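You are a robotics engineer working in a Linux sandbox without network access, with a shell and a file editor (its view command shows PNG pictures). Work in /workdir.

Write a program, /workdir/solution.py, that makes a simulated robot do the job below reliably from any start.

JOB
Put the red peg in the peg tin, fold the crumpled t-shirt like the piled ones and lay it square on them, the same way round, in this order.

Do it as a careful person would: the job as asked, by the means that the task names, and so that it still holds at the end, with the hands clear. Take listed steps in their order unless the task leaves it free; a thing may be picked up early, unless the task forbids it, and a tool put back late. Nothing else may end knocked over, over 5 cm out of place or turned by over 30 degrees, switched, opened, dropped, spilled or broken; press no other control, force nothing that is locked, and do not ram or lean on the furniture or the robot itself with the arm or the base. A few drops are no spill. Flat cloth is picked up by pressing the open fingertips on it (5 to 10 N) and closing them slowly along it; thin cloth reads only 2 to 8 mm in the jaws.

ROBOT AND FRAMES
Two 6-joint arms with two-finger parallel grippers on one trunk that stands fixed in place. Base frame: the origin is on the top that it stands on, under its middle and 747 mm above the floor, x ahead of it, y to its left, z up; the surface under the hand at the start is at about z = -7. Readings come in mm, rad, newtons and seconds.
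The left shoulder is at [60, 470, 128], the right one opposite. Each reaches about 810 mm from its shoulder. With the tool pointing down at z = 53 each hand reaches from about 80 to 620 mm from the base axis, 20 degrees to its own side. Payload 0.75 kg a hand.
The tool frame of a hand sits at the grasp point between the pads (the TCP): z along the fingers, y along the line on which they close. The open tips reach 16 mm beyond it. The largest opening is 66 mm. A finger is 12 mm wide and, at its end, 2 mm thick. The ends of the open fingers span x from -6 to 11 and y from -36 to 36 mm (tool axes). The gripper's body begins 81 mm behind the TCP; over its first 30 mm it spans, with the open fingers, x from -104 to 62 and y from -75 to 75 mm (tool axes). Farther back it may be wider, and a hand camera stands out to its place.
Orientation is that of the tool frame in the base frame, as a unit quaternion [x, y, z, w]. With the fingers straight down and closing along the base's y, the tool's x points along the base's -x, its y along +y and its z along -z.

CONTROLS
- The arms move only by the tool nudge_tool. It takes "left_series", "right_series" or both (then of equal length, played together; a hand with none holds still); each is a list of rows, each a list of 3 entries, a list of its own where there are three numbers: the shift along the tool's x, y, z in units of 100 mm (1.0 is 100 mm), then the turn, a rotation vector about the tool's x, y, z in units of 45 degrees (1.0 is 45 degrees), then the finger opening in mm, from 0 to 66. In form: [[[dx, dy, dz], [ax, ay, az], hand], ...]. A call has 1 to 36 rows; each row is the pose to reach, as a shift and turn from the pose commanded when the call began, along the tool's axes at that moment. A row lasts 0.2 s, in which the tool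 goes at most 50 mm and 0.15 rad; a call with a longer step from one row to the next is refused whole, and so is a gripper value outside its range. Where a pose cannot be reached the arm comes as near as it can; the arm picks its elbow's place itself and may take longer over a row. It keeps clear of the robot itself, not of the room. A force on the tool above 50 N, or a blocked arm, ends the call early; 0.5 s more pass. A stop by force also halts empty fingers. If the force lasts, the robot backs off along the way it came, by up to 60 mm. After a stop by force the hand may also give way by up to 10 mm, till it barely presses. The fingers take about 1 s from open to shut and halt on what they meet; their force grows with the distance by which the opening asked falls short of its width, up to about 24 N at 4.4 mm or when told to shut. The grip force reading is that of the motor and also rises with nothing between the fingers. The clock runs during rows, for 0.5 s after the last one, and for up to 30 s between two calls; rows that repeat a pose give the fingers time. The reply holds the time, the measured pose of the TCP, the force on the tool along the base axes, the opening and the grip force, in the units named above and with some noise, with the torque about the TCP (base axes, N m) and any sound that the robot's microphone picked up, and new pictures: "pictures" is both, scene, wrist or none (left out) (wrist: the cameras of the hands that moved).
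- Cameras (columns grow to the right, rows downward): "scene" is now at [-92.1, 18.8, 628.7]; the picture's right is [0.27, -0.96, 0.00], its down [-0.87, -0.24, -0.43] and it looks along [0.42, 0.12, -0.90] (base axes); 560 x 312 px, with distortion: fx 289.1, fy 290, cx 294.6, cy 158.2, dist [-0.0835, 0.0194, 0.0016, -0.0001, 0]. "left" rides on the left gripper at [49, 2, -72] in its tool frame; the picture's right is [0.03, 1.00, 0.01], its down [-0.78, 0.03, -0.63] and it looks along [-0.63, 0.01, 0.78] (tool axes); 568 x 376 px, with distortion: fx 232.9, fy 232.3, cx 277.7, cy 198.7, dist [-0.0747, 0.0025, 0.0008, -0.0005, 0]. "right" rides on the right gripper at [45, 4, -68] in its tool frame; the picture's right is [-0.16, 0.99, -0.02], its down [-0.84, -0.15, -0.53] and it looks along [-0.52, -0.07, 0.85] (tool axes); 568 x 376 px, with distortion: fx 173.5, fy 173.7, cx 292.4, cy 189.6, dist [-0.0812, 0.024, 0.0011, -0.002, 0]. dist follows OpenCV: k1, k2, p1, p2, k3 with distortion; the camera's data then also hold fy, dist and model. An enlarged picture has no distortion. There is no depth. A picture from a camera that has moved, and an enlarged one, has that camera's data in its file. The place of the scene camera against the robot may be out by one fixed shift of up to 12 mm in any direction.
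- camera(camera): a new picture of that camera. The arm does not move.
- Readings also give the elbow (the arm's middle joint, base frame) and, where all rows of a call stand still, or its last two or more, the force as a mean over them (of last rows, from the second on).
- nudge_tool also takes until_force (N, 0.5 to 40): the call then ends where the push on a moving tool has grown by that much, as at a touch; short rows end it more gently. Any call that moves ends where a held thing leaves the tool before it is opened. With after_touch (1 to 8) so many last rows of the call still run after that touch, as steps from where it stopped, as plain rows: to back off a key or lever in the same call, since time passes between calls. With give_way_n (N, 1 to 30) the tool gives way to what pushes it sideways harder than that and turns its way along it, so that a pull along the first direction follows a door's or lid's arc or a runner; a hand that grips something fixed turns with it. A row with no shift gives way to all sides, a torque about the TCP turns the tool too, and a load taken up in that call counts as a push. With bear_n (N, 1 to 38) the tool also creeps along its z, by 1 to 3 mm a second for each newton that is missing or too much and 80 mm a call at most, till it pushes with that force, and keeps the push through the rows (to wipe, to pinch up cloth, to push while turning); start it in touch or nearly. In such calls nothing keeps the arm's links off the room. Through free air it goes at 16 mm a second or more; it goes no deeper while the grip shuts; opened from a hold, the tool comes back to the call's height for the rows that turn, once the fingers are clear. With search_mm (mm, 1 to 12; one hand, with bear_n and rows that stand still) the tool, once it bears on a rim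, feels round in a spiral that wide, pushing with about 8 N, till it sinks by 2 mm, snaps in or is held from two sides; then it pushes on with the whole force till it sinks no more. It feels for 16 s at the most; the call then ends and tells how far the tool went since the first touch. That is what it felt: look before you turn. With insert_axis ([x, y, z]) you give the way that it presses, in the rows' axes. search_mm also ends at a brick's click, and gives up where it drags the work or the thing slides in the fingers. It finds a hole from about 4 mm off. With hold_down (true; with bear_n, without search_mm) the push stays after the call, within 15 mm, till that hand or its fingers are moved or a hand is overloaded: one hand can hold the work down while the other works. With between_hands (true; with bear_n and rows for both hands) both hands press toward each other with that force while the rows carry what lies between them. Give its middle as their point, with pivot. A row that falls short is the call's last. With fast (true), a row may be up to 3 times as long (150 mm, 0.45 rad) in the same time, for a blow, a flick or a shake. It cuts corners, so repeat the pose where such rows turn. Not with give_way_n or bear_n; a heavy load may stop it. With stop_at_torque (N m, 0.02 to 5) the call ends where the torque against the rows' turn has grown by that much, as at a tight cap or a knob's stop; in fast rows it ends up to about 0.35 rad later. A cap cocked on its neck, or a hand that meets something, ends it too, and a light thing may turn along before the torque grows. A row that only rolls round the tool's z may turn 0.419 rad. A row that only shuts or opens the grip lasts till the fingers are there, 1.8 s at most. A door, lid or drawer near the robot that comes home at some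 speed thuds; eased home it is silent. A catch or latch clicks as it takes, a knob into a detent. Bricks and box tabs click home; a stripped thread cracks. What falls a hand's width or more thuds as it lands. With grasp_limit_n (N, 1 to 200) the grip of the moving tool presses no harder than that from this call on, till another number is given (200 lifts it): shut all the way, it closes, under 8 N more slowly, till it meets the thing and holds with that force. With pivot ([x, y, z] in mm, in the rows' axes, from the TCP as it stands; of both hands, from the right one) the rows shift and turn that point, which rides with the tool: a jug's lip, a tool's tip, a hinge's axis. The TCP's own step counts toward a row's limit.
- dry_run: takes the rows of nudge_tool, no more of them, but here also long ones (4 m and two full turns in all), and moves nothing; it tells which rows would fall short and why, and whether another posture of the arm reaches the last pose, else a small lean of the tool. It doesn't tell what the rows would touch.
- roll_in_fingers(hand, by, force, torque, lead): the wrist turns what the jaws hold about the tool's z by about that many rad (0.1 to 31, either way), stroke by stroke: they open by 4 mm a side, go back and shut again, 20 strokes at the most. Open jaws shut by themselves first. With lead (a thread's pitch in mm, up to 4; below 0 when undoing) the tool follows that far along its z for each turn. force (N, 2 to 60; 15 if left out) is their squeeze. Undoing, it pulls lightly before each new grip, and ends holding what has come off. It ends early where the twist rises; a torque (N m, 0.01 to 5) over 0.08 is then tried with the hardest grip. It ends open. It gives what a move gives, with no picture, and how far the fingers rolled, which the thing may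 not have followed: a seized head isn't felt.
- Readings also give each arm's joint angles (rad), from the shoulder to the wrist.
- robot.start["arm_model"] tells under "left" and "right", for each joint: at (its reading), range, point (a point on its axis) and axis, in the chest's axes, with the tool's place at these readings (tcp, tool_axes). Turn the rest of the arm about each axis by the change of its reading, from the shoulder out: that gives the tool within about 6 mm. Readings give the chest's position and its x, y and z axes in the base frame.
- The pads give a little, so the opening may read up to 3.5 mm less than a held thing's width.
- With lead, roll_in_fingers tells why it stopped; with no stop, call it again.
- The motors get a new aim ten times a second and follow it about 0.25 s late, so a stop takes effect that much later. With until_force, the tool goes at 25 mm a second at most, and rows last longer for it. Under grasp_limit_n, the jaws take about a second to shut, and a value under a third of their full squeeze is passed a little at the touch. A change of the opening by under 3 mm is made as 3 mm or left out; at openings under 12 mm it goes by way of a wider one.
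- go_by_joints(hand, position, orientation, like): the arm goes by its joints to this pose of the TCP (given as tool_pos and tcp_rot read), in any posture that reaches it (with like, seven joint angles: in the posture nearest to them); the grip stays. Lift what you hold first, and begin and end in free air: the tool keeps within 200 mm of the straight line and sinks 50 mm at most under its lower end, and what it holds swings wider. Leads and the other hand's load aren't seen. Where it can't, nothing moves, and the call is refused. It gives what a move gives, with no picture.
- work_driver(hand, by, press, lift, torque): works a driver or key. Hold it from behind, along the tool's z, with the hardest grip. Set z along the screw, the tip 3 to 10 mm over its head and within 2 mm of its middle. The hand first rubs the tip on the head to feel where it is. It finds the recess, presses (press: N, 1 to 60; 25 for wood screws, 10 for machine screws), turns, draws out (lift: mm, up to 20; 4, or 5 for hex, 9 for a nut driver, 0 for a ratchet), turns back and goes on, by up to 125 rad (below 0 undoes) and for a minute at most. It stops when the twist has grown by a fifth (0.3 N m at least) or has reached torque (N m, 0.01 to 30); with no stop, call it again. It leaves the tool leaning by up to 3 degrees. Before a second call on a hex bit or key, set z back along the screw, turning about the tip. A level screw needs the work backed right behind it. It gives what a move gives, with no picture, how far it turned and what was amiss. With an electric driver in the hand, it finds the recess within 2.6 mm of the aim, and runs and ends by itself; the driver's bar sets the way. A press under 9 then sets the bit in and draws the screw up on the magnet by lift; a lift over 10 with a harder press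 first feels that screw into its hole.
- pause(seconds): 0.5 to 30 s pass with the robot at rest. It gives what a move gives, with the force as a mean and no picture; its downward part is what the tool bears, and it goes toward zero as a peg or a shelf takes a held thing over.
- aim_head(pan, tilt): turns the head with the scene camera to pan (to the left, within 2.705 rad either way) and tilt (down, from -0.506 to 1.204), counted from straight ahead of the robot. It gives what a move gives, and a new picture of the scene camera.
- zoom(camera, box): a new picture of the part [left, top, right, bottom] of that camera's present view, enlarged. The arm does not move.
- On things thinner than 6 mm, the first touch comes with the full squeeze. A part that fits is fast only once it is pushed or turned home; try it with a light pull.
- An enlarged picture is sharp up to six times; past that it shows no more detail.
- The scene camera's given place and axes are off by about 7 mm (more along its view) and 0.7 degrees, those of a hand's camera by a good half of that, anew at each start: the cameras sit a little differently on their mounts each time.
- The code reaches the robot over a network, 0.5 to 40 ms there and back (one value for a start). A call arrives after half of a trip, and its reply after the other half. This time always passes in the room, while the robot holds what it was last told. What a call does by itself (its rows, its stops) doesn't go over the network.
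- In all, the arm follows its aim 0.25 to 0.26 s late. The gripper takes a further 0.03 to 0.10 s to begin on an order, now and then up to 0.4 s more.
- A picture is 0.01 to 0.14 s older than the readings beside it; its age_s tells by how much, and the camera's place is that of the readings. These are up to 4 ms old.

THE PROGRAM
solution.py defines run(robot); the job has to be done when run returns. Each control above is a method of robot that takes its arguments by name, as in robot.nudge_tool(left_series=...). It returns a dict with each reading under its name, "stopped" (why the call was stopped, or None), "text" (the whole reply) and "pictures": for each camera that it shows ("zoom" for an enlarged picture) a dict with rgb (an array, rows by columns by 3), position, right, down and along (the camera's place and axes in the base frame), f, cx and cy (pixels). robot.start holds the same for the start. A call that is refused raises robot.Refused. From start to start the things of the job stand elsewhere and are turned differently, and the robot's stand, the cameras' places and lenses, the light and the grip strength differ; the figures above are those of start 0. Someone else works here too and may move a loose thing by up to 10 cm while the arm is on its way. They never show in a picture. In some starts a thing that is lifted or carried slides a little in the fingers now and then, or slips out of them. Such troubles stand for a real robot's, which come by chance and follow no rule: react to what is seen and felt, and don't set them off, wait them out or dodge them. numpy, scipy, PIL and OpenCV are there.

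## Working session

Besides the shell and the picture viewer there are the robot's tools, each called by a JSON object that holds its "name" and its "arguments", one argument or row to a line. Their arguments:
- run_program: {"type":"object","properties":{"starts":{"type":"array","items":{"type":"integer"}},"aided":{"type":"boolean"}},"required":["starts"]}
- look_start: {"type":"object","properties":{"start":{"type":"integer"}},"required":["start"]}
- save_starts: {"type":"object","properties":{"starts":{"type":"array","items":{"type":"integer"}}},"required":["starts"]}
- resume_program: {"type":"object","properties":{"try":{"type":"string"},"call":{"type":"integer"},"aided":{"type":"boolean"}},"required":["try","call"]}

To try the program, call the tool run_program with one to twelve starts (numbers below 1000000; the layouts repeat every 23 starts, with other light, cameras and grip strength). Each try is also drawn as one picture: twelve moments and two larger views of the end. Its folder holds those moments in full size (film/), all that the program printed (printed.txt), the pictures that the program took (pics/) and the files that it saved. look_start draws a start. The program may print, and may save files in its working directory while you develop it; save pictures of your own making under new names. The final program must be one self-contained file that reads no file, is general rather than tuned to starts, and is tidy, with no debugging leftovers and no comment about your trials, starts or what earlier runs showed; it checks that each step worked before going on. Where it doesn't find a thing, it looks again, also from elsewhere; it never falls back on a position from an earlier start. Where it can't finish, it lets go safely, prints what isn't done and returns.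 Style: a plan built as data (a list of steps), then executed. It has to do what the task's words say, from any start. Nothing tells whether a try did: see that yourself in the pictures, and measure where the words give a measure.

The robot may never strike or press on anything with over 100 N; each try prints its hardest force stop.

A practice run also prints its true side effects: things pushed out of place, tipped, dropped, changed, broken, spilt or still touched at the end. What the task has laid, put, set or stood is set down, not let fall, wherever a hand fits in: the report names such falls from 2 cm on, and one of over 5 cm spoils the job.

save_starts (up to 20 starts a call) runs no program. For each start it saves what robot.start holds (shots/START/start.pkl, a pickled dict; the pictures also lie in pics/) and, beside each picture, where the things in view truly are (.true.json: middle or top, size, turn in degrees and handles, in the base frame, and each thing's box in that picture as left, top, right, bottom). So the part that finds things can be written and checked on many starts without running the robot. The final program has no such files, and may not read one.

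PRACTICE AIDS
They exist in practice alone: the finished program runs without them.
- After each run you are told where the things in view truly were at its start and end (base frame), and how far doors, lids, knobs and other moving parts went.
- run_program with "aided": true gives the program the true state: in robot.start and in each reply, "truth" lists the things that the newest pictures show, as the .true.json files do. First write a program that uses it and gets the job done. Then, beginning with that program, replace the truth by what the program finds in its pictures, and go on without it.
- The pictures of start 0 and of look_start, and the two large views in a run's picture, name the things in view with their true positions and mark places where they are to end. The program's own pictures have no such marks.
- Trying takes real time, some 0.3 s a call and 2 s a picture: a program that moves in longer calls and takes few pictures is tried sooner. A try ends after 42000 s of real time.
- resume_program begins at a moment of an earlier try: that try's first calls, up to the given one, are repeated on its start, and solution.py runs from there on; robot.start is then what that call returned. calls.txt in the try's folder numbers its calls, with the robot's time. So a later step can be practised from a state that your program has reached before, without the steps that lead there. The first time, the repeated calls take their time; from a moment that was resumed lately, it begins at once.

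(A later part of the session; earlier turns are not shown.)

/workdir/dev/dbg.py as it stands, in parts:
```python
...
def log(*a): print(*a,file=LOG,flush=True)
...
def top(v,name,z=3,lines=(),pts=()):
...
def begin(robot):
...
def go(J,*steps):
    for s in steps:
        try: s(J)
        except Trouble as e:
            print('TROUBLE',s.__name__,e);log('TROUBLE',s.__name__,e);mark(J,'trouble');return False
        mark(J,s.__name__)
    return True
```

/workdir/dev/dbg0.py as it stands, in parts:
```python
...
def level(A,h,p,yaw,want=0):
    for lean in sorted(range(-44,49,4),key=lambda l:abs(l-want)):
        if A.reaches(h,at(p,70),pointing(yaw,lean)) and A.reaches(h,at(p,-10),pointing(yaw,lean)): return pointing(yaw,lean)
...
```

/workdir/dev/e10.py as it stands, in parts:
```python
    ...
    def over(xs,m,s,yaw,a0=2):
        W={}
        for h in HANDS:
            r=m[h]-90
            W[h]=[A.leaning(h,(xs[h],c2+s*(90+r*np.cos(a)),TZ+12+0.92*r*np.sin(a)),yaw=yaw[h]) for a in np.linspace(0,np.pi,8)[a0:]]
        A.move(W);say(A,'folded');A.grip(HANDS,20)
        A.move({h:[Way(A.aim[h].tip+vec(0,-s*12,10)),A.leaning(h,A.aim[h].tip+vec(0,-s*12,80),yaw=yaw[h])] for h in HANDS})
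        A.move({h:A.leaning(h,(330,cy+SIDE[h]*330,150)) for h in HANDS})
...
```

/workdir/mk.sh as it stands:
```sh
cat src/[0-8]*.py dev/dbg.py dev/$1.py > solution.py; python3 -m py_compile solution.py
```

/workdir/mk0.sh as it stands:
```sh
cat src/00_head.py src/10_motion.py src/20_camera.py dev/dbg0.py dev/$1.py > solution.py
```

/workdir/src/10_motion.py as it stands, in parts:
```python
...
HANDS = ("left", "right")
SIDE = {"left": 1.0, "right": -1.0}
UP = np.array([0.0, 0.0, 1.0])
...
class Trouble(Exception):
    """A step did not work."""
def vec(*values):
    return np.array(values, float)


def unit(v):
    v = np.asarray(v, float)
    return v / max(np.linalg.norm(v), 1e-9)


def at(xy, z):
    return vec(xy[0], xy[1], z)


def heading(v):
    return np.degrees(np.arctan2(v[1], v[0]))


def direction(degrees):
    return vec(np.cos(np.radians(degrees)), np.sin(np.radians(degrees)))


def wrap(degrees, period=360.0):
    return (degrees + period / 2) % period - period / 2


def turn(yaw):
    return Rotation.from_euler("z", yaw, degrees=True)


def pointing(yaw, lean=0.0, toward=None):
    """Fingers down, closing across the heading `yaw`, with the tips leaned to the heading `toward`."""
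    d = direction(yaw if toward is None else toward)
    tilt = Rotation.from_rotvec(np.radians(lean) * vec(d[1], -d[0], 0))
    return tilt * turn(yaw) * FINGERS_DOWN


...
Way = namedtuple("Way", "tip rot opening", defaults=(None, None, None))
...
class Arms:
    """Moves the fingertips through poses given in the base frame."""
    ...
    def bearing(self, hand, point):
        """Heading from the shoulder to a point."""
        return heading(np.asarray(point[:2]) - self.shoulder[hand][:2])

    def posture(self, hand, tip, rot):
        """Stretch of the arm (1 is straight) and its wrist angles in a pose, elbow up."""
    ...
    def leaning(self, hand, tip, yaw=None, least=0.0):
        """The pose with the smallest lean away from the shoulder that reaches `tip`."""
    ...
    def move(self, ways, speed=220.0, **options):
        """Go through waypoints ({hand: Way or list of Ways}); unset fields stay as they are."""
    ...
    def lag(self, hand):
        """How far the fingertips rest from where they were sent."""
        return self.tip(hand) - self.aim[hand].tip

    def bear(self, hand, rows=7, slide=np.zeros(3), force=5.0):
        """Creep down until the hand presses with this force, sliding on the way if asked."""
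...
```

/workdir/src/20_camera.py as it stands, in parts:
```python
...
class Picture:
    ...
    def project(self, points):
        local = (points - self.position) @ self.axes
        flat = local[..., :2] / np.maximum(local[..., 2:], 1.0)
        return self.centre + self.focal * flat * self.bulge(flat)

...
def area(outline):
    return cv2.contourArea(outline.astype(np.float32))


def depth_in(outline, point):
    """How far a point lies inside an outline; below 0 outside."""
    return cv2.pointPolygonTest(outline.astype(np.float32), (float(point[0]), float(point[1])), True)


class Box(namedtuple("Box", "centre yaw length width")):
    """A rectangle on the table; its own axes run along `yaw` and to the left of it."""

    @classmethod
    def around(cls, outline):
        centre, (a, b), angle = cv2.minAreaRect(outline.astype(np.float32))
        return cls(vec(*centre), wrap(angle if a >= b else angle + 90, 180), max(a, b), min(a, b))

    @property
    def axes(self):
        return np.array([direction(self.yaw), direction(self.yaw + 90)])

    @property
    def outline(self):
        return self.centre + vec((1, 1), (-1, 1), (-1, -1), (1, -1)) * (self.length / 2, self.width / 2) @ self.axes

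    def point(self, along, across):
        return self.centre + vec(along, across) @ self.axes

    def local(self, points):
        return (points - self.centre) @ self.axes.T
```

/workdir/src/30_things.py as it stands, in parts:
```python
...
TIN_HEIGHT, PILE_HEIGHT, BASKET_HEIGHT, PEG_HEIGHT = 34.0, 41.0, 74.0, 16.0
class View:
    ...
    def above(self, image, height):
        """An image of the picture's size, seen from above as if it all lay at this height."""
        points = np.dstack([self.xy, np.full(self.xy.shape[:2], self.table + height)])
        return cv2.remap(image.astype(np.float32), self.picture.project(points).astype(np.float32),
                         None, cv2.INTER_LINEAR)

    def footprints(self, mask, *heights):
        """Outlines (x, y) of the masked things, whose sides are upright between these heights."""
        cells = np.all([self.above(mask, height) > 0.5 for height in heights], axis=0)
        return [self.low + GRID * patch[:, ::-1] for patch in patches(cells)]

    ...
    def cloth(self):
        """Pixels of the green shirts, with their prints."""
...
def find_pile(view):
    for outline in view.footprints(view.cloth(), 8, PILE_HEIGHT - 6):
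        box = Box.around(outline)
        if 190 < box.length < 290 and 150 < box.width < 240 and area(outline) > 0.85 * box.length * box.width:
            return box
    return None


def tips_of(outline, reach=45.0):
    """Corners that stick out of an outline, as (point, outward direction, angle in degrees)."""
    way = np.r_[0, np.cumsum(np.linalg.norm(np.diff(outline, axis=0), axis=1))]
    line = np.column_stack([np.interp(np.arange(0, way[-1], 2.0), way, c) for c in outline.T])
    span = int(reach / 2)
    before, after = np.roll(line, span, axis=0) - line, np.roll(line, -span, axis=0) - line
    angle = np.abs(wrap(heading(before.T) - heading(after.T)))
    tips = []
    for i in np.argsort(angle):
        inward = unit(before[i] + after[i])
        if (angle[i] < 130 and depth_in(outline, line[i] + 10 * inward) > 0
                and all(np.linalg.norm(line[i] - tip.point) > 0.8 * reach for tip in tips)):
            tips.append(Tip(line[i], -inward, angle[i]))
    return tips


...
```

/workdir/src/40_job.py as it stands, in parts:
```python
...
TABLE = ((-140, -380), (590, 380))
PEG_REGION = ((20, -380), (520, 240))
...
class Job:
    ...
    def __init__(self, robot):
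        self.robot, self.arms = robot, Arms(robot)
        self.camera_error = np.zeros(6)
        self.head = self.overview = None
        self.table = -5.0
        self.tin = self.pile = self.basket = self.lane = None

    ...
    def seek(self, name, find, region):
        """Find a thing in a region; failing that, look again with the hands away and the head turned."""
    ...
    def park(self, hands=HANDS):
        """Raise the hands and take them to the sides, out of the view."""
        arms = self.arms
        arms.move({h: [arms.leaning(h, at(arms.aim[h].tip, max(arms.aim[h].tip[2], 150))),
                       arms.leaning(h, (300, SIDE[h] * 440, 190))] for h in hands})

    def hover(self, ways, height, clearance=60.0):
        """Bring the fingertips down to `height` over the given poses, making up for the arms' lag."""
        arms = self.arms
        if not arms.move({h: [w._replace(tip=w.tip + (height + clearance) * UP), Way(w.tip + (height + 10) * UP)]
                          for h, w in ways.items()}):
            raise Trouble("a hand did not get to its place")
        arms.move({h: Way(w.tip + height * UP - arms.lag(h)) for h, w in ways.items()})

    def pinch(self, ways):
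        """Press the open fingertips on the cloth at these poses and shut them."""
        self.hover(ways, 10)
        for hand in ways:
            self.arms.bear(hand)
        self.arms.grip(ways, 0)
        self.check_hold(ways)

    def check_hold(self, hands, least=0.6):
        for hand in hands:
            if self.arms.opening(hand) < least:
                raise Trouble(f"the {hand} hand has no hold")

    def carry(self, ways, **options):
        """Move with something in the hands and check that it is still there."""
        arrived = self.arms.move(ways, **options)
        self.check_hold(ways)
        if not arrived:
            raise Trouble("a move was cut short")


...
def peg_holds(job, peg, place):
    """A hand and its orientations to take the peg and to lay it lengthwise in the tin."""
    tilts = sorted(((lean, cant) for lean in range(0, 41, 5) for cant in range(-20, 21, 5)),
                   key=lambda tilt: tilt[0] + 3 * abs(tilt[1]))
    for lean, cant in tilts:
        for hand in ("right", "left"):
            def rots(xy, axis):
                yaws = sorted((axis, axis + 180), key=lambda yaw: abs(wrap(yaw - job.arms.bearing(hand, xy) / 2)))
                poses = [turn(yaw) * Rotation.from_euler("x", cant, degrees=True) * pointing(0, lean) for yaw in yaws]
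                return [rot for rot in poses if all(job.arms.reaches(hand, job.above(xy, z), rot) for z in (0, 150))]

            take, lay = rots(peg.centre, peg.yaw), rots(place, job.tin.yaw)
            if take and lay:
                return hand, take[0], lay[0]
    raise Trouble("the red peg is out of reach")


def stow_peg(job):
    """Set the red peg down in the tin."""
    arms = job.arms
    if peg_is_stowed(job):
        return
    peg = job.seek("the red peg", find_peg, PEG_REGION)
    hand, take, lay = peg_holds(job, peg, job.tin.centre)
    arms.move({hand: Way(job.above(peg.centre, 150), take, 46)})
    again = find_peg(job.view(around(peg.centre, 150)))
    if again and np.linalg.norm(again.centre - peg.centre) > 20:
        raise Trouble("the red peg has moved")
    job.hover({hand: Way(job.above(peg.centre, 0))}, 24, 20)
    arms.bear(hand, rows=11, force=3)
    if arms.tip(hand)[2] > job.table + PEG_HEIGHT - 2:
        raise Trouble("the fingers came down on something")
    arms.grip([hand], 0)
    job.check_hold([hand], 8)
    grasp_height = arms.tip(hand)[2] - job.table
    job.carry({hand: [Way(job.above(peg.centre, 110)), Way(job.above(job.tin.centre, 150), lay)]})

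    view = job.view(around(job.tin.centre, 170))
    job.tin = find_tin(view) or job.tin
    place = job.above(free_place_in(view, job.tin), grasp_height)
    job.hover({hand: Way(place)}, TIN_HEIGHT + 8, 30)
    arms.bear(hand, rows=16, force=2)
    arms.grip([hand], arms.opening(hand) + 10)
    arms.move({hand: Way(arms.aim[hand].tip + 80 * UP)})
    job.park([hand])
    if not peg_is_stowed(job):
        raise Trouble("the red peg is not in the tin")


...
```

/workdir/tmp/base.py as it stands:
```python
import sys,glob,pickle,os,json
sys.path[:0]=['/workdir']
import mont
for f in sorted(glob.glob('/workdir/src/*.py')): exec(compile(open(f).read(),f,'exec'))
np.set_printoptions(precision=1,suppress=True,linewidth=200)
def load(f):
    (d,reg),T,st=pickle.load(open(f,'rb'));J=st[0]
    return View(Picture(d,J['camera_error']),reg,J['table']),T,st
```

```bash
cd /workdir; python3 - <<'EOF'
p='src/40_job.py';s=open(p).read()
s=s.replace('''                return hand, take[0], lay[0]
''','''                return hand, take[0], rots(place, job.arms.bearing(hand, place))[0], lay[0]
''').replace('its orientations to take the peg and to lay it lengthwise in the tin','its orientations to take the peg, to carry it and to lay it lengthwise in the tin')
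s=s.replace('hand, take, lay = peg_holds','hand, take, bring, lay = peg_holds')
s=s.replace('''    arms.bear(hand, rows=11, force=3)
    if arms.tip(hand)[2] > job.table + PEG_HEIGHT - 2:
''','''    if job.lower(hand, 3) > PEG_HEIGHT - 4:
''')
s=s.replace('''Way(job.above(job.tin.centre, 150), lay)]})''','''Way(job.above(job.tin.centre, 150), bring), Way(rot=lay)]})''')
s=s.replace('''    arms.bear(hand, rows=16, force=2)
''','''    job.lower(hand, grasp_height + 5)
''')
s=s.replace('''    def pinch(self''','''    def lower(self, hand, height):
        """Sink gently to this height over the table, or until something is met; gives the height reached."""
        arms = self.arms
        for _ in range(2):
            left = arms.tip(hand)[2] - self.table - height
            if left > 1.5:
                arms.move({hand: Way(arms.aim[hand].tip - left * UP)}, speed=25, until_force=6)
        return arms.tip(hand)[2] - self.table

    def pinch(self''')
s=s.replace('self.tin = self.pile = self.basket = self.lane = None','self.tin = self.pile = self.basket = self.lane = self.shirt = None')
open(p,'w').write(s)
p='src/20_camera.py';s=open(p).read()
s=s.replace('class Box(namedtuple("Box", "centre yaw length width")):','class Box(namedtuple("Box", "centre yaw length width", defaults=(0.0, 0.0))):')
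open(p,'w').write(s)
p='src/30_things.py';s=open(p).read()
s=s.replace('''def tips_of(''','''def loose_cloth(view, pile, *heights):
    """Outlines of the cloth that is not the pile."""
    mask = view.cloth()
    grown = pile._replace(length=pile.length + 22, width=pile.width + 18).outline
    corners = view.picture.project(np.array([at(xy, view.table + z) for xy in grown for z in (5, PILE_HEIGHT)]))
    cv2.fillPoly(mask, [cv2.convexHull(corners.astype(np.int32))], 0)
    return [outline for outline in view.footprints(mask, *heights) if area(outline) > 500]


def extent(points, start, end, share=50):
    """How far points (place, reach) typically reach between two places; nan where there are none."""
    slices = [points[(points[:, 0] >= a) & (points[:, 0] < a + 5), 1] for a in np.arange(start, end, 5)]
    reaches = [s.max() for s in slices if s.size]
    return np.percentile(reaches, share) if reaches else np.nan


class Shape:
    """Cloth in the axes of a frame: u from the collar toward the hem, v to the left."""

    def __init__(self, outlines, frame):
        self.points = frame.local(np.vstack(outlines))

    def side(self, hand, start, end, share=50):
        """How far the cloth reaches to one side between two values of u."""
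        return extent(self.points * (1, SIDE[hand]), start, end, share)

    def end(self, way, start, end, share=50):
        """The u of the far (way 1) or near (way -1) end between two values of v."""
        return way * extent(self.points[:, ::-1] * (1, way), min(start, end), max(start, end), share)


def tips_of(''')
open(p,'w').write(s)
EOF
cat > src/50_spread.py <<'EOF'

# ---------------------------------------------------------------- steps: spreading the shirt

LENGTH, HALF_BODY, HALF_SPAN = 455.0, 161.0, 212.0  # of the spread shirt
SLEEVE_U, SHOULDER_U = 115.0, 25.0  # from the collar's tips toward the hem
COLLAR_X = 90.0
WORK_REGION = ((30, -220), (600, 390))


def other(hand):
    return HANDS[1 - HANDS.index(hand)]


def see_shirt(job, *heights, region=WORK_REGION):
    view = job.view(region)
    outlines = loose_cloth(view, job.pile, *heights)
    top(view, traceback.extract_stack()[-2].name, lines=outlines)  # DEV
    if not outlines:
        raise Trouble("cannot see the shirt")
    return outlines


def plan_lane(job):
    """Choose where the spread shirt will lie: clear of tin, pile and basket, yet in reach of both hands."""
    job.pile = job.seek("the pile", find_pile, TABLE)
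    job.pile = find_pile(job.view(around(job.pile.centre, 165))) or job.pile
    job.tin = job.seek("the peg tin", find_tin, PEG_REGION)
    things = [(job.tin.outline, 3.0), (job.pile.outline, 1.5)] + [(job.basket, 1.0)] * (job.basket is not None)
    border = [(u, side * np.interp(u, (30, 90, 175, 195), (100, HALF_SPAN, HALF_SPAN, HALF_BODY + 8)))
              for u in range(30, 460, 12) for side in (-1, 1)]

    def cost(lane):
        points = [lane.point(*uv) for uv in border]
        overlap = sum(weight * max(0, *(depth_in(thing, p) + 8 for p in points)) for thing, weight in things)
        return overlap + 0.8 * abs(lane.yaw) + 0.25 * lane.point(SLEEVE_U, 0)[1]

    job.lane = min((Box(vec(COLLAR_X, y), yaw) for y in range(30, 200, 5) for yaw in (0, 4, 8, 12)), key=cost)
    log('lane', job.lane, cost(job.lane))  # DEV


def level_grip(job, hand, xy, yaw, opening):
    """A pose whose fingertips close level with the table, across `yaw`, leaning as little as will do."""
    for lean in sorted(range(-44, 45, 4), key=abs):
        if all(job.arms.reaches(hand, job.above(xy, z), pointing(yaw, lean)) for z in (-5, 70)):
            return Way(job.above(xy, 0), pointing(yaw, lean), opening)
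    return Way(job.above(xy, 0), job.arms.leaning(hand, job.above(xy, 70)).rot, opening)


def both_hands(job, half, path):
    """Ways for two hands that stay `half` either side of the lane, through (x, height, least lean)."""
    return {h: [job.arms.leaning(h, job.above(job.lane.point(x - COLLAR_X, SIDE[h] * half), z), yaw, lean)
                for x, z, lean, yaw in path] for h in HANDS}


def take_sleeves(job):
    """Lift the heap by the tip that sticks out most; the opposite sleeve then trails on the table."""
    arms = job.arms
    heap = see_shirt(job, 8, region=TABLE)[0]
    middle = heap.mean(0)
    tip = max(tips_of(heap), key=lambda t: np.linalg.norm(t.point - middle) + 20 * t.outward @ unit((350, 0) - middle))
    job.pinch({"left": level_grip(job, "left", tip.point - 25 * tip.outward, heading(tip.outward), 40)})
    yaw = V.get('twist', 0)
    job.carry({"left": [arms.leaning("left", job.above(tip.point + (20, 20), 150), heading(tip.outward)),
                        arms.leaning("left", (300, 120, 370), -30, 30), arms.leaning("left", (400, 100, 520), yaw, 50),
                        arms.leaning("left", (415, 100, 465), yaw, 50), arms.leaning("left", (500, 110, 330), yaw, 45)]})
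    tips = [t for t in tips_of(see_shirt(job, 8, region=((200, -80), (560, 300)))[0], 60) if t.point[0] < 470]
    tip = max(tips, key=lambda t: t.point @ direction(155))
    spot = tip.point - 24 * tip.outward
    log('tips', tips, spot)  # DEV
    job.pinch({"right": level_grip(job, "right", spot, np.clip(heading(-tip.outward), 20, 90), 40)})


def lay_by_sleeves(job):
    """Stretch the shirt between its sleeves and draw it onto the table, so that its hem lies flat."""
    ways = both_hands(job, 200, [(500, 365, 40, None), (500, 285, 30, None), (360, 135, 10, None),
                                 (260, 60, 0, None), (190, 50, 0, None)])
    job.carry(ways)
    job.arms.grip(HANDS, 40)
    job.park()


def lay_by_hem(job):
    """Lift the shirt by the corners of its hem and lay it out flat, collar toward the robot."""
    outline = see_shirt(job, 3)[0]
    corners = {h: outline[np.argmax(outline @ direction(job.lane.yaw + SIDE[h] * 40))] for h in HANDS}
    hem = corners["left"] - corners["right"]
    log('hem', corners, np.linalg.norm(hem))  # DEV
    if not 270 < np.linalg.norm(hem) < 350:
        raise Trouble("the hem does not lie open")
    yaw = heading(hem) - 90
    job.pinch({h: level_grip(job, h, Box(corners[h], yaw).point(-14, -SIDE[h] * 21), yaw, 38) for h in HANDS})
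    a = job.lane.yaw
    job.carry(both_hands(job, 129, [(400, 255, 10, a), (230, 477, 55, a), (75, 477, 55, a)]))
    job.carry(both_hands(job, 129, [(112, 417, 50, a), (280, 207, 10, a), (450, 57, 0, a), (525, 12, 0, a)]))

EOF
cat > src/60_fold.py <<'EOF'

# ---------------------------------------------------------------- steps: folding

HALF_FOLDED = 91.0


def fit_shirt(outlines, frame, hands):
    """The frame at the collar of a spread shirt, from the unfolded sides of its body."""
    for _ in range(2):
        shape = Shape(outlines, frame)
        near, far = (np.mean([SIDE[h] * (shape.side(h, u, u + 60) - HALF_BODY + 3) for h in hands]) for u in (215, 310))
        slope = (far - near) / 95
        collar = shape.end(-1, -70, 70, 90)
        frame = Box(frame.point(collar, near + slope * (collar - 245)), frame.yaw + heading((1, slope)))
    return frame


def find_collar(outlines, frame):
    """The point midway between the two tips of the collar."""
    points = Shape(outlines, frame).points
    points = points[(points[:, 0] < points[:, 0].min() + 45) & (np.abs(points[:, 1]) < 110)]

    def tips(v):
        return [points[np.argmin(points[:, 0] + 0.5 * np.abs(points[:, 1] - v - side * 53))] for side in (-1, 1)]

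    def blunt(v):
        return sum(t[0] + 0.5 * abs(t[1] - v - side * 53) for side, t in zip((-1, 1), tips(v)))

    return frame.point(*np.mean(tips(min(range(-50, 51, 2), key=blunt)), axis=0))


def fold_over(job, side, holds):
    """Both hands lay one side over the back; `holds` gives each hand's u, its distance from the middle and its yaw."""
    arms, shirt, s = job.arms, job.shirt, SIDE[side]
    ways = {}
    for hand, (u, out, line, yaw) in holds.items():
        radius = out - line
        ways[hand] = [arms.leaning(hand, job.above(shirt.point(u - 8 * a / np.pi, s * (line + radius * np.cos(a))),
                                                   12 + 0.9 * radius * np.sin(a) + 0.12 * radius * a / np.pi), yaw)
                      for a in np.linspace(0, np.pi, 8)[2:]]
    job.carry(ways)
    for _ in range(3):
        shape = Shape(see_shirt(job, 7, region=((30, -130), (600, 280))), shirt)
        excess = {h: shape.side(side, *((35, 110) if u < 250 else (300, 400)), 70) - HALF_FOLDED
                  for h, (u, *_) in holds.items()}
        log('excess', excess, [round(float(shape.side(side, u, u + 30))) if np.isfinite(shape.side(side, u, u + 30)) else None for u in range(30, 450, 30)])  # DEV
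        pulls = {h: np.clip(1.7 * e, 0, 45) for h, e in excess.items() if e > 4}
        if not pulls:
            break
        job.carry({h: Way(arms.aim[h].tip - s * pull * at(shirt.axes[1], 0)) for h, pull in pulls.items()})
    arms.grip(HANDS, 20)
    arms.move({h: [Way(arms.aim[h].tip + at(-s * 6 * shirt.axes[1], 12)),
                   arms.leaning(h, arms.aim[h].tip + 80 * UP, holds[h][3])] for h in HANDS})
    job.park()


def fold_right(job):
    """The right hand keeps its hem corner and the left takes the right sleeve."""
    arms = job.arms
    arms.grip(["left"], 22)
    arms.move({"left": Way(arms.aim["left"].tip + vec(0, 15, 10))})
    job.park(["left"])
    outlines = see_shirt(job, 4)
    collar = find_collar(outlines, job.lane)
    shape = Shape(outlines, job.lane)
    waist = job.lane.point(320, (shape.side("left", 280, 360) - shape.side("right", 280, 360)) / 2)
    shirt = Box(collar, heading(waist - collar))
    out = Shape(outlines, shirt).side("right", SLEEVE_U - 15, SLEEVE_U + 15) - 20
    log('flat', shirt, out, shape.side("left", 280, 360) + shape.side("right", 280, 360))  # DEV
    job.pinch({"left": level_grip(job, "left", shirt.point(SLEEVE_U, -out), shirt.yaw, 34)})
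    drag = max(shirt.point(SLEEVE_U, 0)[1] - 50, 0)
    hem_u = shirt.local(arms.tip("right")[:2])[0]
    job.shirt = shirt = Box(shirt.point(0, -drag), shirt.yaw)
    holds = {"left": (SLEEVE_U, out, 115, shirt.yaw), "right": (hem_u, 129, 102, shirt.yaw)}
    job.carry({h: arms.leaning(h, job.above(shirt.point(u, 14 - out), 50), yaw) for h, (u, out, _, yaw) in holds.items()})
    outlines = see_shirt(job, 4)
    job.shirt = frame_from_left(outlines, shirt)
    log('dragged', shirt, job.shirt)  # DEV
    fold_over(job, "right", holds)


def frame_from_left(outlines, frame):
    collar = find_collar(outlines, frame)
    waist = frame.point(380, Shape(outlines, frame).side("left", 340, 420) - HALF_BODY + 3)
    return Box(collar, heading(waist - collar))


def fold_left(job):
    """The left hand takes the left hem corner and the right the left sleeve."""
    outlines = see_shirt(job, 4)
    job.shirt = shirt = frame_from_left(outlines, job.shirt)
    shape = Shape(outlines, shirt)
    hem_u, hem_out = shape.end(1, 105, 140) - 15, shape.side("left", 420, 440) - 19
    out = shape.side("left", SLEEVE_U - 15, SLEEVE_U + 15) - 20
    log('left', shirt, hem_u, hem_out, out, [round(float(shape.side('right', u, u + 30))) for u in range(30, 430, 30)])  # DEV
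    job.pinch({"left": level_grip(job, "left", shirt.point(hem_u, hem_out), shirt.yaw, 34),
               "right": level_grip(job, "right", shirt.point(SLEEVE_U, out), shirt.yaw, 32)})
    fold_over(job, "left", {"left": (hem_u, hem_out - 6, 104, shirt.yaw), "right": (SLEEVE_U, out, 130, None)})


def side_grip(hand, yaw, slant, lean, flip):
    """Fingers leaned in from the side; `slant` swings them ahead, and `flip` (0 to 180) turns the jaws over."""
    return pointing(yaw - SIDE[hand] * (90 - slant), lean) * turn(SIDE[hand] * (90 - flip))


def scoop(job, edges, opening, depth):
    """Slide each hand's lower finger under a side of the cloth ({hand: (xy, rot)}) and shut it."""
    inward = {h: -SIDE[h] * at(job.shirt.axes[1], 0) for h in edges}
    ways = {}
    for hand, (xy, rot) in edges.items():
        across = rot.apply((0, 1, 0))
        ways[hand] = Way(job.above(xy, 0) + np.sign(across[2]) * across * opening / 2 - 14 * inward[hand], rot, opening)
    job.hover(ways, 10)
    for hand in edges:
        job.arms.bear(hand, force=4)
        job.arms.bear(hand, 6, (14 + depth + 5) * inward[hand], 4)
    job.arms.grip(edges, 0)


def hold_ways(job, frame, half, path):
    """Ways for two side grips through (u, height, slant, lean, flip)."""
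    return {h: [Way(job.above(frame.point(u, SIDE[h] * half), z), side_grip(h, frame.yaw, *angles))
                for u, z, *angles in path] for h in HANDS}


def fold_in_half(job):
    """Take the hem from both sides and turn it over onto the shoulders."""
    arms = job.arms
    outlines = see_shirt(job, 7, region=((30, -130), (600, 280)))
    shape = Shape(outlines, job.shirt)
    collar = find_collar(outlines, job.shirt)
    waist = job.shirt.point(400, (shape.side("left", 370, 430) - shape.side("right", 370, 430)) / 2)
    job.shirt = shirt = Box(collar, heading(waist - collar))
    shape = Shape(outlines, shirt)
    log('strip', shirt, *[[round(float(shape.side(h, u, u + 30))) for u in range(30, 430, 30)] for h in HANDS])  # DEV
    grip_u = {h: shape.end(1, SIDE[h] * 45, SIDE[h] * 80) - 26 for h in HANDS}
    out = {h: shape.side(h, grip_u[h] - 15, grip_u[h] + 10) for h in HANDS}
    scoop(job, {h: (shirt.point(grip_u[h], SIDE[h] * out[h]), side_grip(h, shirt.yaw, 0, 42, 180)) for h in HANDS}, 36, 20)
    job.check_hold(HANDS, 1.5)
    half = np.linalg.norm(arms.tip("left") - arms.tip("right")) / 2 - 2
    pull = max(160 - collar[0], 0)
    job.shirt = shirt = Box(shirt.point(pull, 0), shirt.yaw)
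    start, end = np.mean(list(grip_u.values())), SHOULDER_U + 26 + 12
    job.carry(hold_ways(job, shirt, half, [(start, 35, 20, 44, 175)]))
    middle, radius = (start + end) / 2, (start - end) / 2
    angles = [(15, 42, 150), (10, 38, 125), (5, 30, 100), (10, 25, 70), (22, 25, 40), (35, 32, 12)]
    job.carry(hold_ways(job, shirt, half, [(middle + radius * np.cos(a), 20 + 0.85 * radius * np.sin(a) + 25 * a / np.pi, *grip)
                                           for a, grip in zip(np.linspace(0, np.pi, 7)[1:], angles)]))
    outlines = see_shirt(job, 6, region=((60, -130), (460, 240)))
    job.shirt = shirt = Box(find_collar(outlines, shirt), shirt.yaw)
    log('landing', shirt, half)  # DEV
    ways = hold_ways(job, shirt, half, [(SHOULDER_U + 26, 24, 38, 36, 3)])
    job.carry({h: w[0]._replace(tip=w[0].tip - arms.lag(h)) for h, w in ways.items()})
    let_go(job, shirt, 45)


def let_go(job, frame, out):
    """Open the side grips and draw them out level."""
    arms = job.arms
    arms.grip(HANDS, 20)
    arms.move({h: [Way(arms.aim[h].tip + at(SIDE[h] * d * frame.axes[1], z)) for d, z in ((32, 3), (out, 50))]
               for h in HANDS}, speed=120)


def lay_on_pile(job):
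    """Take the packet by its shoulders, all layers, and turn it face up onto the pile."""
    arms, shirt = job.arms, job.shirt
    arms.move({h: Way(arms.aim[h].tip + at(SIDE[h] * 30 * shirt.axes[1], 60)) for h in HANDS})
    outlines = see_shirt(job, 6, 16, region=((60, -130), (460, 240)))
    job.shirt = shirt = Box(find_collar(outlines, shirt), shirt.yaw)
    shape = Shape(outlines, shirt)
    grip_u = V.get('grip_u', 58)
    length = shape.end(1, -60, 60)
    log('packet', shirt, length, *[[round(float(shape.side(h, u, u + 30))) for u in range(30, 200, 30)] for h in HANDS])  # DEV
    scoop(job, {h: (shirt.point(grip_u, SIDE[h] * shape.side(h, 45, 110, 70)), side_grip(h, 0, 40, 39, 0)) for h in HANDS}, 56, 22)
    see_shirt(job, 6, 16, region=((60, -130), (460, 240)))  # DEV
    job.check_hold(HANDS, 3)
    half = np.linalg.norm(arms.tip("left") - arms.tip("right")) / 2 - 3
    grip = shirt.local((arms.tip("left") + arms.tip("right"))[:2] / 2)
    log('grip', grip, half)  # DEV
    job.carry(hold_ways(job, shirt, half, [(grip[0] + 15, 90, 35, 32, 25), (grip[0] + 50, 180, 20, 35, 60), (grip[0] + 70, 280, 0, 42, 90)]))
    pile = job.pile._replace(yaw=wrap(job.pile.yaw, 180))
    radius, rear = length - grip[0], -length / 2
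    # (along the pile, height, flip, left slant and lean, right slant and lean)
    path = [(215 - pile.centre[0], 290, 95, (-5, 55), (-25, 30)), (60 - pile.centre[0], 285, 105, (-30, 60), (-55, 32)),
            (rear + 5, 270, 120, (-50, 64), (-65, 42)), (rear + 10, PILE_HEIGHT + radius, 125, (-50, 64), (-65, 45))]
    for a, flip, left, right in ((65, 135, (-42, 60), (-65, 45)), (40, 150, (-36, 55), (-62, 44)),
                                 (18, 165, (-32, 50), (-58, 42)), (0, 175, (-30, 46), (-55, 42))):
        path.append((rear + radius * direction(a)[0], PILE_HEIGHT + 22 + (radius - 18) * direction(a)[1], flip, left, right))
    ways = {h: [Way(job.above(pile.point(u, SIDE[h] * half), z), side_grip(h, 0, *angles[k], flip))
                for u, z, flip, *angles in path] for k, h in enumerate(HANDS)}
    job.carry({h: w[:4] for h, w in ways.items()})
    top(job.view(around(pile.centre, 190)), 'down', 45, lines=[pile.outline])  # DEV
    job.carry({h: w[4:] for h, w in ways.items()})
    top(job.view(around(pile.centre, 190)), 'laid', 60, lines=[pile.outline])  # DEV
    let_go(job, pile, 36)
    arms.move({h: arms.leaning(h, job.above(pile.point(260 - pile.centre[0], SIDE[h] * 130), 190)) for h in HANDS})
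    job.park()
    top(job.view(around(pile.centre, 190)), 'final', 60, lines=[pile.outline])  # DEV

EOF
echo 'V={}' >> dev/dbg.py
cat > dev/f2.py <<'EOF'
def run(robot):
    J=begin(robot);go(J,calibrate,stow_peg,plan_lane,take_sleeves,lay_by_sleeves,lay_by_hem,fold_right,fold_left,fold_in_half,lay_on_pile)
EOF
sh mk.sh f2
cat > tmp/p.py <<'EOF'
exec(open('tmp/base.py').read())
class R0: start=pickle.load(open('shots/0/start.pkl','rb'))
A=Arms(R0)
def show(h,L):
    for p,R in L:
        q=A.posture(h,vec(*p),R);W=vec(*p)-215.7*R.apply(UP);w=W-A.shoulder[h]
        pts=np.array([vec(*p)+R.apply(o) for o in ([-95,0,-125],[0,75,-105],[0,-75,-105],[55,0,-90])])
        post=lambda P:np.hypot(P[...,0]+0.146*P[...,2],P[...,1])
        print(h[0],np.round(p).tolist(),'str %.2f roll %.2f bend %.2f spin %.2f'%q,'wrist r %.0f az %.0f z %.0f'%(np.hypot(*w[:2]),heading(w),w[2]),'post',post(pts).round(),round(post(np.linspace(W,vec(*p),9)).min()))
if __name__=='__main__':
  for k,h in enumerate(HANDS):
    s=SIDE[h];y=45+s*75;sg=lambda *a:side_grip(h,0,*a)
    show(h,[((520,y+s*25,80),sg(0,42,180)),((590,y,35),sg(20,44,175))]+[((405+183*np.cos(a),y,20+155*np.sin(a)+25*a/3.14),sg(*g)) for a,g in zip(np.linspace(0,np.pi,7)[1:],[(15, 42, 150), (10, 38, 125), (5, 30, 100), (10, 25, 70), (22, 25, 40), (35, 32, 12)])]+[((211,y,24),sg(38,36,3)),((211,y+s*75,130),sg(38,36,3)),((230,y+s*20,17),sg(40,39,0)),((245,y,90),sg(35,32,25)),((280,y,180),sg(20,35,60)),((300,y,280),sg(0,42,90))])
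    for px,py in ((-18,-229),(56,-254),(0,-190)):
        y=py+s*72;rear=px-115;print()
        path=[(215, 290, 95, (-5, 55), (-25, 30)), (60, 285, 105, (-30, 60), (-55, 32)),(rear + 10, 216, 125, (-50, 64), (-65, 45))]+[(rear+175*direction(a)[0],63+157*direction(a)[1],f,l,r) for a,f,l,r in ((65, 135, (-42, 60), (-65, 45)), (40, 150, (-36, 55), (-62, 44)),(0, 175, (-30, 46), (-55, 42)))]
        show(h,[((u,y,z),sg(*an[k],f)) for u,z,f,*an in path])
EOF
python3 tmp/p.py
```

```text
l [520.0, 145.0, 80.0] str 0.84 roll -0.80 bend 1.06 spin -0.02 wrist r 494 az -21 z 112 post [680. 600. 573. 528.] 551
l [590.0, 120.0, 35.0] str 0.87 roll -0.82 bend 0.76 spin -0.18 wrist r 522 az -24 z 62 post [708. 611. 616. 555.] 607
l [563.0, 120.0, 102.0] str 0.87 roll -0.70 bend 0.93 spin 0.16 wrist r 511 az -24 z 134 post [690. 638. 570. 551.] 591
l [496.0, 120.0, 163.0] str 0.84 roll -0.60 bend 1.05 spin 0.51 wrist r 468 az -28 z 205 post [610. 616. 491. 521.] 534
l [405.0, 120.0, 188.0] str 0.80 roll -0.43 bend 1.13 spin 0.81 wrist r 414 az -36 z 246 post [484. 547. 400. 472.] 449
l [314.0, 120.0, 171.0] str 0.70 roll -0.27 bend 1.01 spin 1.02 wrist r 352 az -48 z 238 post [344. 447. 321. 407.] 359
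l [247.0, 120.0, 118.0] str 0.59 roll -0.09 bend 0.73 spin 1.06 wrist r 306 az -60 z 186 post [236. 354. 272. 350.] 290
l [222.0, 120.0, 45.0] str 0.48 roll 0.43 bend 0.32 spin 0.73 wrist r 274 az -69 z 100 post [177. 291. 259. 319.] 258
l [211.0, 120.0, 24.0] str 0.45 roll 1.10 bend 0.25 spin 0.12 wrist r 260 az -74 z 71 post [162. 266. 257. 306.] 246
l [211.0, 195.0, 130.0] str 0.43 roll 0.29 bend 0.58 spin 1.06 wrist r 189 az -67 z 177 post [230. 320. 329. 369.] 302
l [230.0, 140.0, 17.0] str 0.41 roll 1.67 bend 0.22 spin -0.37 wrist r 240 az -70 z 57 post [186. 286. 283. 331.] 271
l [245.0, 120.0, 90.0] str 0.52 roll 0.21 bend 0.47 spin 0.80 wrist r 283 az -65 z 145 post [211. 333. 262. 338.] 285
l [280.0, 120.0, 180.0] str 0.61 roll -0.26 bend 0.74 spin 0.96 wrist r 293 az -53 z 229 post [302. 410. 289. 375.] 329
l [300.0, 120.0, 280.0] str 0.73 roll -0.59 bend 1.14 spin 0.99 wrist r 316 az -41 z 312 post [387. 468. 336. 410.] 361

l [215.0, -157.0, 290.0] str 0.92 roll -0.49 bend 0.86 spin 0.51 wrist r 482 az -69 z 286 post [312. 355. 211. 268.] 282
l [60.0, -157.0, 285.0] str 0.90 roll -0.82 bend 0.89 spin 0.75 wrist r 474 az -79 z 265 post [209. 244. 103. 153.] 172
l [-123.0, -157.0, 216.0] str 0.88 roll -1.08 bend 0.82 spin 0.72 wrist r 503 az -94 z 183 post [150. 136.  86.  77.] 70
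l [-59.0, -157.0, 205.0] str 0.86 roll -1.00 bend 0.78 spin 0.48 wrist r 488 az -89 z 185 post [171. 138.  74.  59.] 92
l [1.0, -157.0, 164.0] str 0.84 roll -0.93 bend 0.74 spin 0.20 wrist r 486 az -85 z 160 post [210. 151. 104.  71.] 121
l [42.0, -157.0, 63.0] str 0.83 roll -0.83 bend 0.62 spin -0.27 wrist r 496 az -83 z 85 post [230. 133. 153.  85.] 135

l [215.0, -182.0, 290.0] str 0.96 roll -0.44 bend 0.93 spin 0.45 wrist r 505 az -70 z 286 post [321. 361. 220. 274.] 287
l [60.0, -182.0, 285.0] str 0.93 roll -0.78 bend 0.93 spin 0.68 wrist r 499 az -79 z 265 post [224. 256. 117. 165.] 186
l [-49.0, -182.0, 216.0] str 0.92 roll -1.07 bend 0.99 spin 0.72 wrist r 529 az -86 z 183 post [198. 191.  87. 101.] 134
l [15.0, -182.0, 205.0] str 0.91 roll -0.98 bend 0.94 spin 0.49 wrist r 519 az -81 z 185 post [236. 209. 117. 118.] 161
l [75.0, -182.0, 164.0] str 0.90 roll -0.91 bend 0.90 spin 0.21 wrist r 523 az -77 z 160 post [282. 228. 166. 143.] 193
l [116.0, -182.0, 63.0] str 0.89 roll -0.79 bend 0.79 spin -0.27 wrist r 534 az -76 z 85 post [306. 211. 218. 154.] 209

l [215.0, -118.0, 290.0] str 0.87 roll -0.55 bend 0.81 spin 0.61 wrist r 446 az -68 z 286 post [300. 349. 202. 263.] 275
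l [60.0, -118.0, 285.0] str 0.84 roll -0.88 bend 0.86 spin 0.84 wrist r 436 az -78 z 265 post [191. 230.  90. 143.] 150
l [-105.0, -118.0, 216.0] str 0.82 roll -1.17 bend 0.81 spin 0.86 wrist r 463 az -92 z 183 post [116. 107.  48.  34.] 49
l [-41.0, -118.0, 205.0] str 0.80 roll -1.08 bend 0.77 spin 0.61 wrist r 450 az -87 z 185 post [151. 127.  35.  33.] 77
l [19.0, -118.0, 164.0] str 0.79 roll -1.02 bend 0.73 spin 0.34 wrist r 449 az -82 z 160 post [200. 152.  81.  64.] 110
l [60.0, -118.0, 63.0] str 0.77 roll -0.94 bend 0.60 spin -0.11 wrist r 460 az -80 z 85 post [227. 142. 133.  72.] 126
r [520.0, -55.0, 80.0] str 0.90 roll 0.74 bend 1.03 spin 0.24 wrist r 534 az 30 z 112 post [655. 555. 565. 500.] 535
r [590.0, -30.0, 35.0] str 0.94 roll 0.65 bend 0.78 spin 0.48 wrist r 565 az 32 z 62 post [684. 603. 581. 535.] 589
r [563.0, -30.0, 102.0] str 0.94 roll 0.58 bend 0.96 spin 0.09 wrist r 555 az 33 z 134 post [671. 556. 609. 527.] 578
r [496.0, -30.0, 163.0] str 0.92 roll 0.50 bend 1.07 spin -0.28 wrist r 516 az 37 z 205 post [595. 473. 588. 493.] 521
r [405.0, -30.0, 188.0] str 0.88 roll 0.36 bend 1.16 spin -0.61 wrist r 473 az 45 z 246 post [473. 375. 522. 439.] 433
r [314.0, -30.0, 171.0] str 0.80 roll 0.20 bend 1.04 spin -0.84 wrist r 423 az 56 z 238 post [333. 283. 424. 370.] 340
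r [247.0, -30.0, 118.0] str 0.71 roll 0.01 bend 0.79 spin -0.90 wrist r 387 az 67 z 186 post [218. 218. 331. 307.] 265
r [222.0, -30.0, 45.0] str 0.62 roll -0.44 bend 0.43 spin -0.67 wrist r 360 az 74 z 100 post [142. 195. 266. 272.] 223
r [211.0, -30.0, 24.0] str 0.59 roll -0.85 bend 0.35 spin -0.32 wrist r 348 az 78 z 71 post [115. 189. 238. 258.] 204
r [211.0, -105.0, 130.0] str 0.54 roll -0.43 bend 0.58 spin -0.83 wrist r 275 az 75 z 177 post [163. 254. 274. 309.] 252
r [230.0, -50.0, 17.0] str 0.55 roll -1.21 bend 0.29 spin -0.02 wrist r 327 az 75 z 57 post [133. 214. 253. 280.] 225
r [245.0, -30.0, 90.0] str 0.65 roll -0.28 bend 0.55 spin -0.65 wrist r 367 az 71 z 145 post [188. 204. 307. 293.] 250
r [280.0, -30.0, 180.0] str 0.72 roll 0.13 bend 0.74 spin -0.74 wrist r 369 az 61 z 229 post [283. 242. 381. 332.] 307
r [300.0, -30.0, 280.0] str 0.81 roll 0.50 bend 1.08 spin -0.80 wrist r 381 az 51 z 312 post [366. 295. 439. 369.] 342

r [215.0, -301.0, 290.0] str 0.67 roll 0.53 bend 1.78 spin -1.47 wrist r 213 az 20 z 349 post [395. 436. 485. 489.] 396
r [60.0, -301.0, 285.0] str 0.61 roll 0.58 bend 1.85 spin -1.28 wrist r 140 az 48 z 340 post [303. 397. 355. 406.] 318
r [-123.0, -301.0, 216.0] str 0.44 roll 0.59 bend 1.01 spin -0.30 wrist r 114 az 113 z 241 post [266. 380. 292. 370.] 315
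r [-59.0, -301.0, 205.0] str 0.42 roll 0.77 bend 1.37 spin -0.62 wrist r 106 az 80 z 230 post [263. 365. 316. 377.] 302
r [1.0, -301.0, 164.0] str 0.38 roll 0.76 bend 1.52 spin -0.78 wrist r 123 az 53 z 191 post [284. 350. 358. 390.] 302
r [42.0, -301.0, 63.0] str 0.27 roll 0.77 bend 1.20 spin -0.75 wrist r 132 az 41 z 95 post [325. 324. 402. 391.] 305

r [215.0, -326.0, 290.0] str 0.67 roll 0.53 bend 1.84 spin -1.57 wrist r 206 az 13 z 349 post [413. 458. 502. 509.] 415
r [60.0, -326.0, 285.0] str 0.60 roll 0.58 bend 1.95 spin -1.38 wrist r 122 az 40 z 340 post [326. 422. 375. 429.] 341
r [-49.0, -326.0, 216.0] str 0.42 roll 0.78 bend 1.56 spin -0.85 wrist r 85 az 70 z 241 post [296. 400. 333. 400.] 326
r [15.0, -326.0, 205.0] str 0.43 roll 0.73 bend 1.82 spin -1.14 wrist r 123 az 41 z 230 post [311. 396. 369. 416.] 329
r [75.0, -326.0, 164.0] str 0.42 roll 0.61 bend 1.74 spin -1.18 wrist r 165 az 27 z 191 post [344. 391. 416. 436.] 341
r [116.0, -326.0, 63.0] str 0.34 roll 0.59 bend 1.33 spin -1.01 wrist r 185 az 19 z 95 post [390. 372. 458. 436.] 349

r [215.0, -262.0, 290.0] str 0.69 roll 0.53 bend 1.68 spin -1.34 wrist r 229 az 29 z 349 post [369. 403. 460. 459.] 367
r [60.0, -262.0, 285.0] str 0.63 roll 0.57 bend 1.73 spin -1.18 wrist r 171 az 57 z 340 post [268. 360. 324. 371.] 281
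r [-105.0, -262.0, 216.0] str 0.46 roll 0.71 bend 1.08 spin -0.55 wrist r 146 az 101 z 241 post [227. 339. 256. 331.] 272
r [-41.0, -262.0, 205.0] str 0.45 roll 0.79 bend 1.35 spin -0.74 wrist r 148 az 75 z 230 post [231. 326. 287. 341.] 262
r [19.0, -262.0, 164.0] str 0.42 roll 0.77 bend 1.42 spin -0.80 wrist r 165 az 56 z 191 post [259. 314. 332. 357.] 266
r [60.0, -262.0, 63.0] str 0.33 roll 0.83 bend 1.11 spin -0.73 wrist r 172 az 47 z 95 post [305. 292. 375. 358.] 271
```

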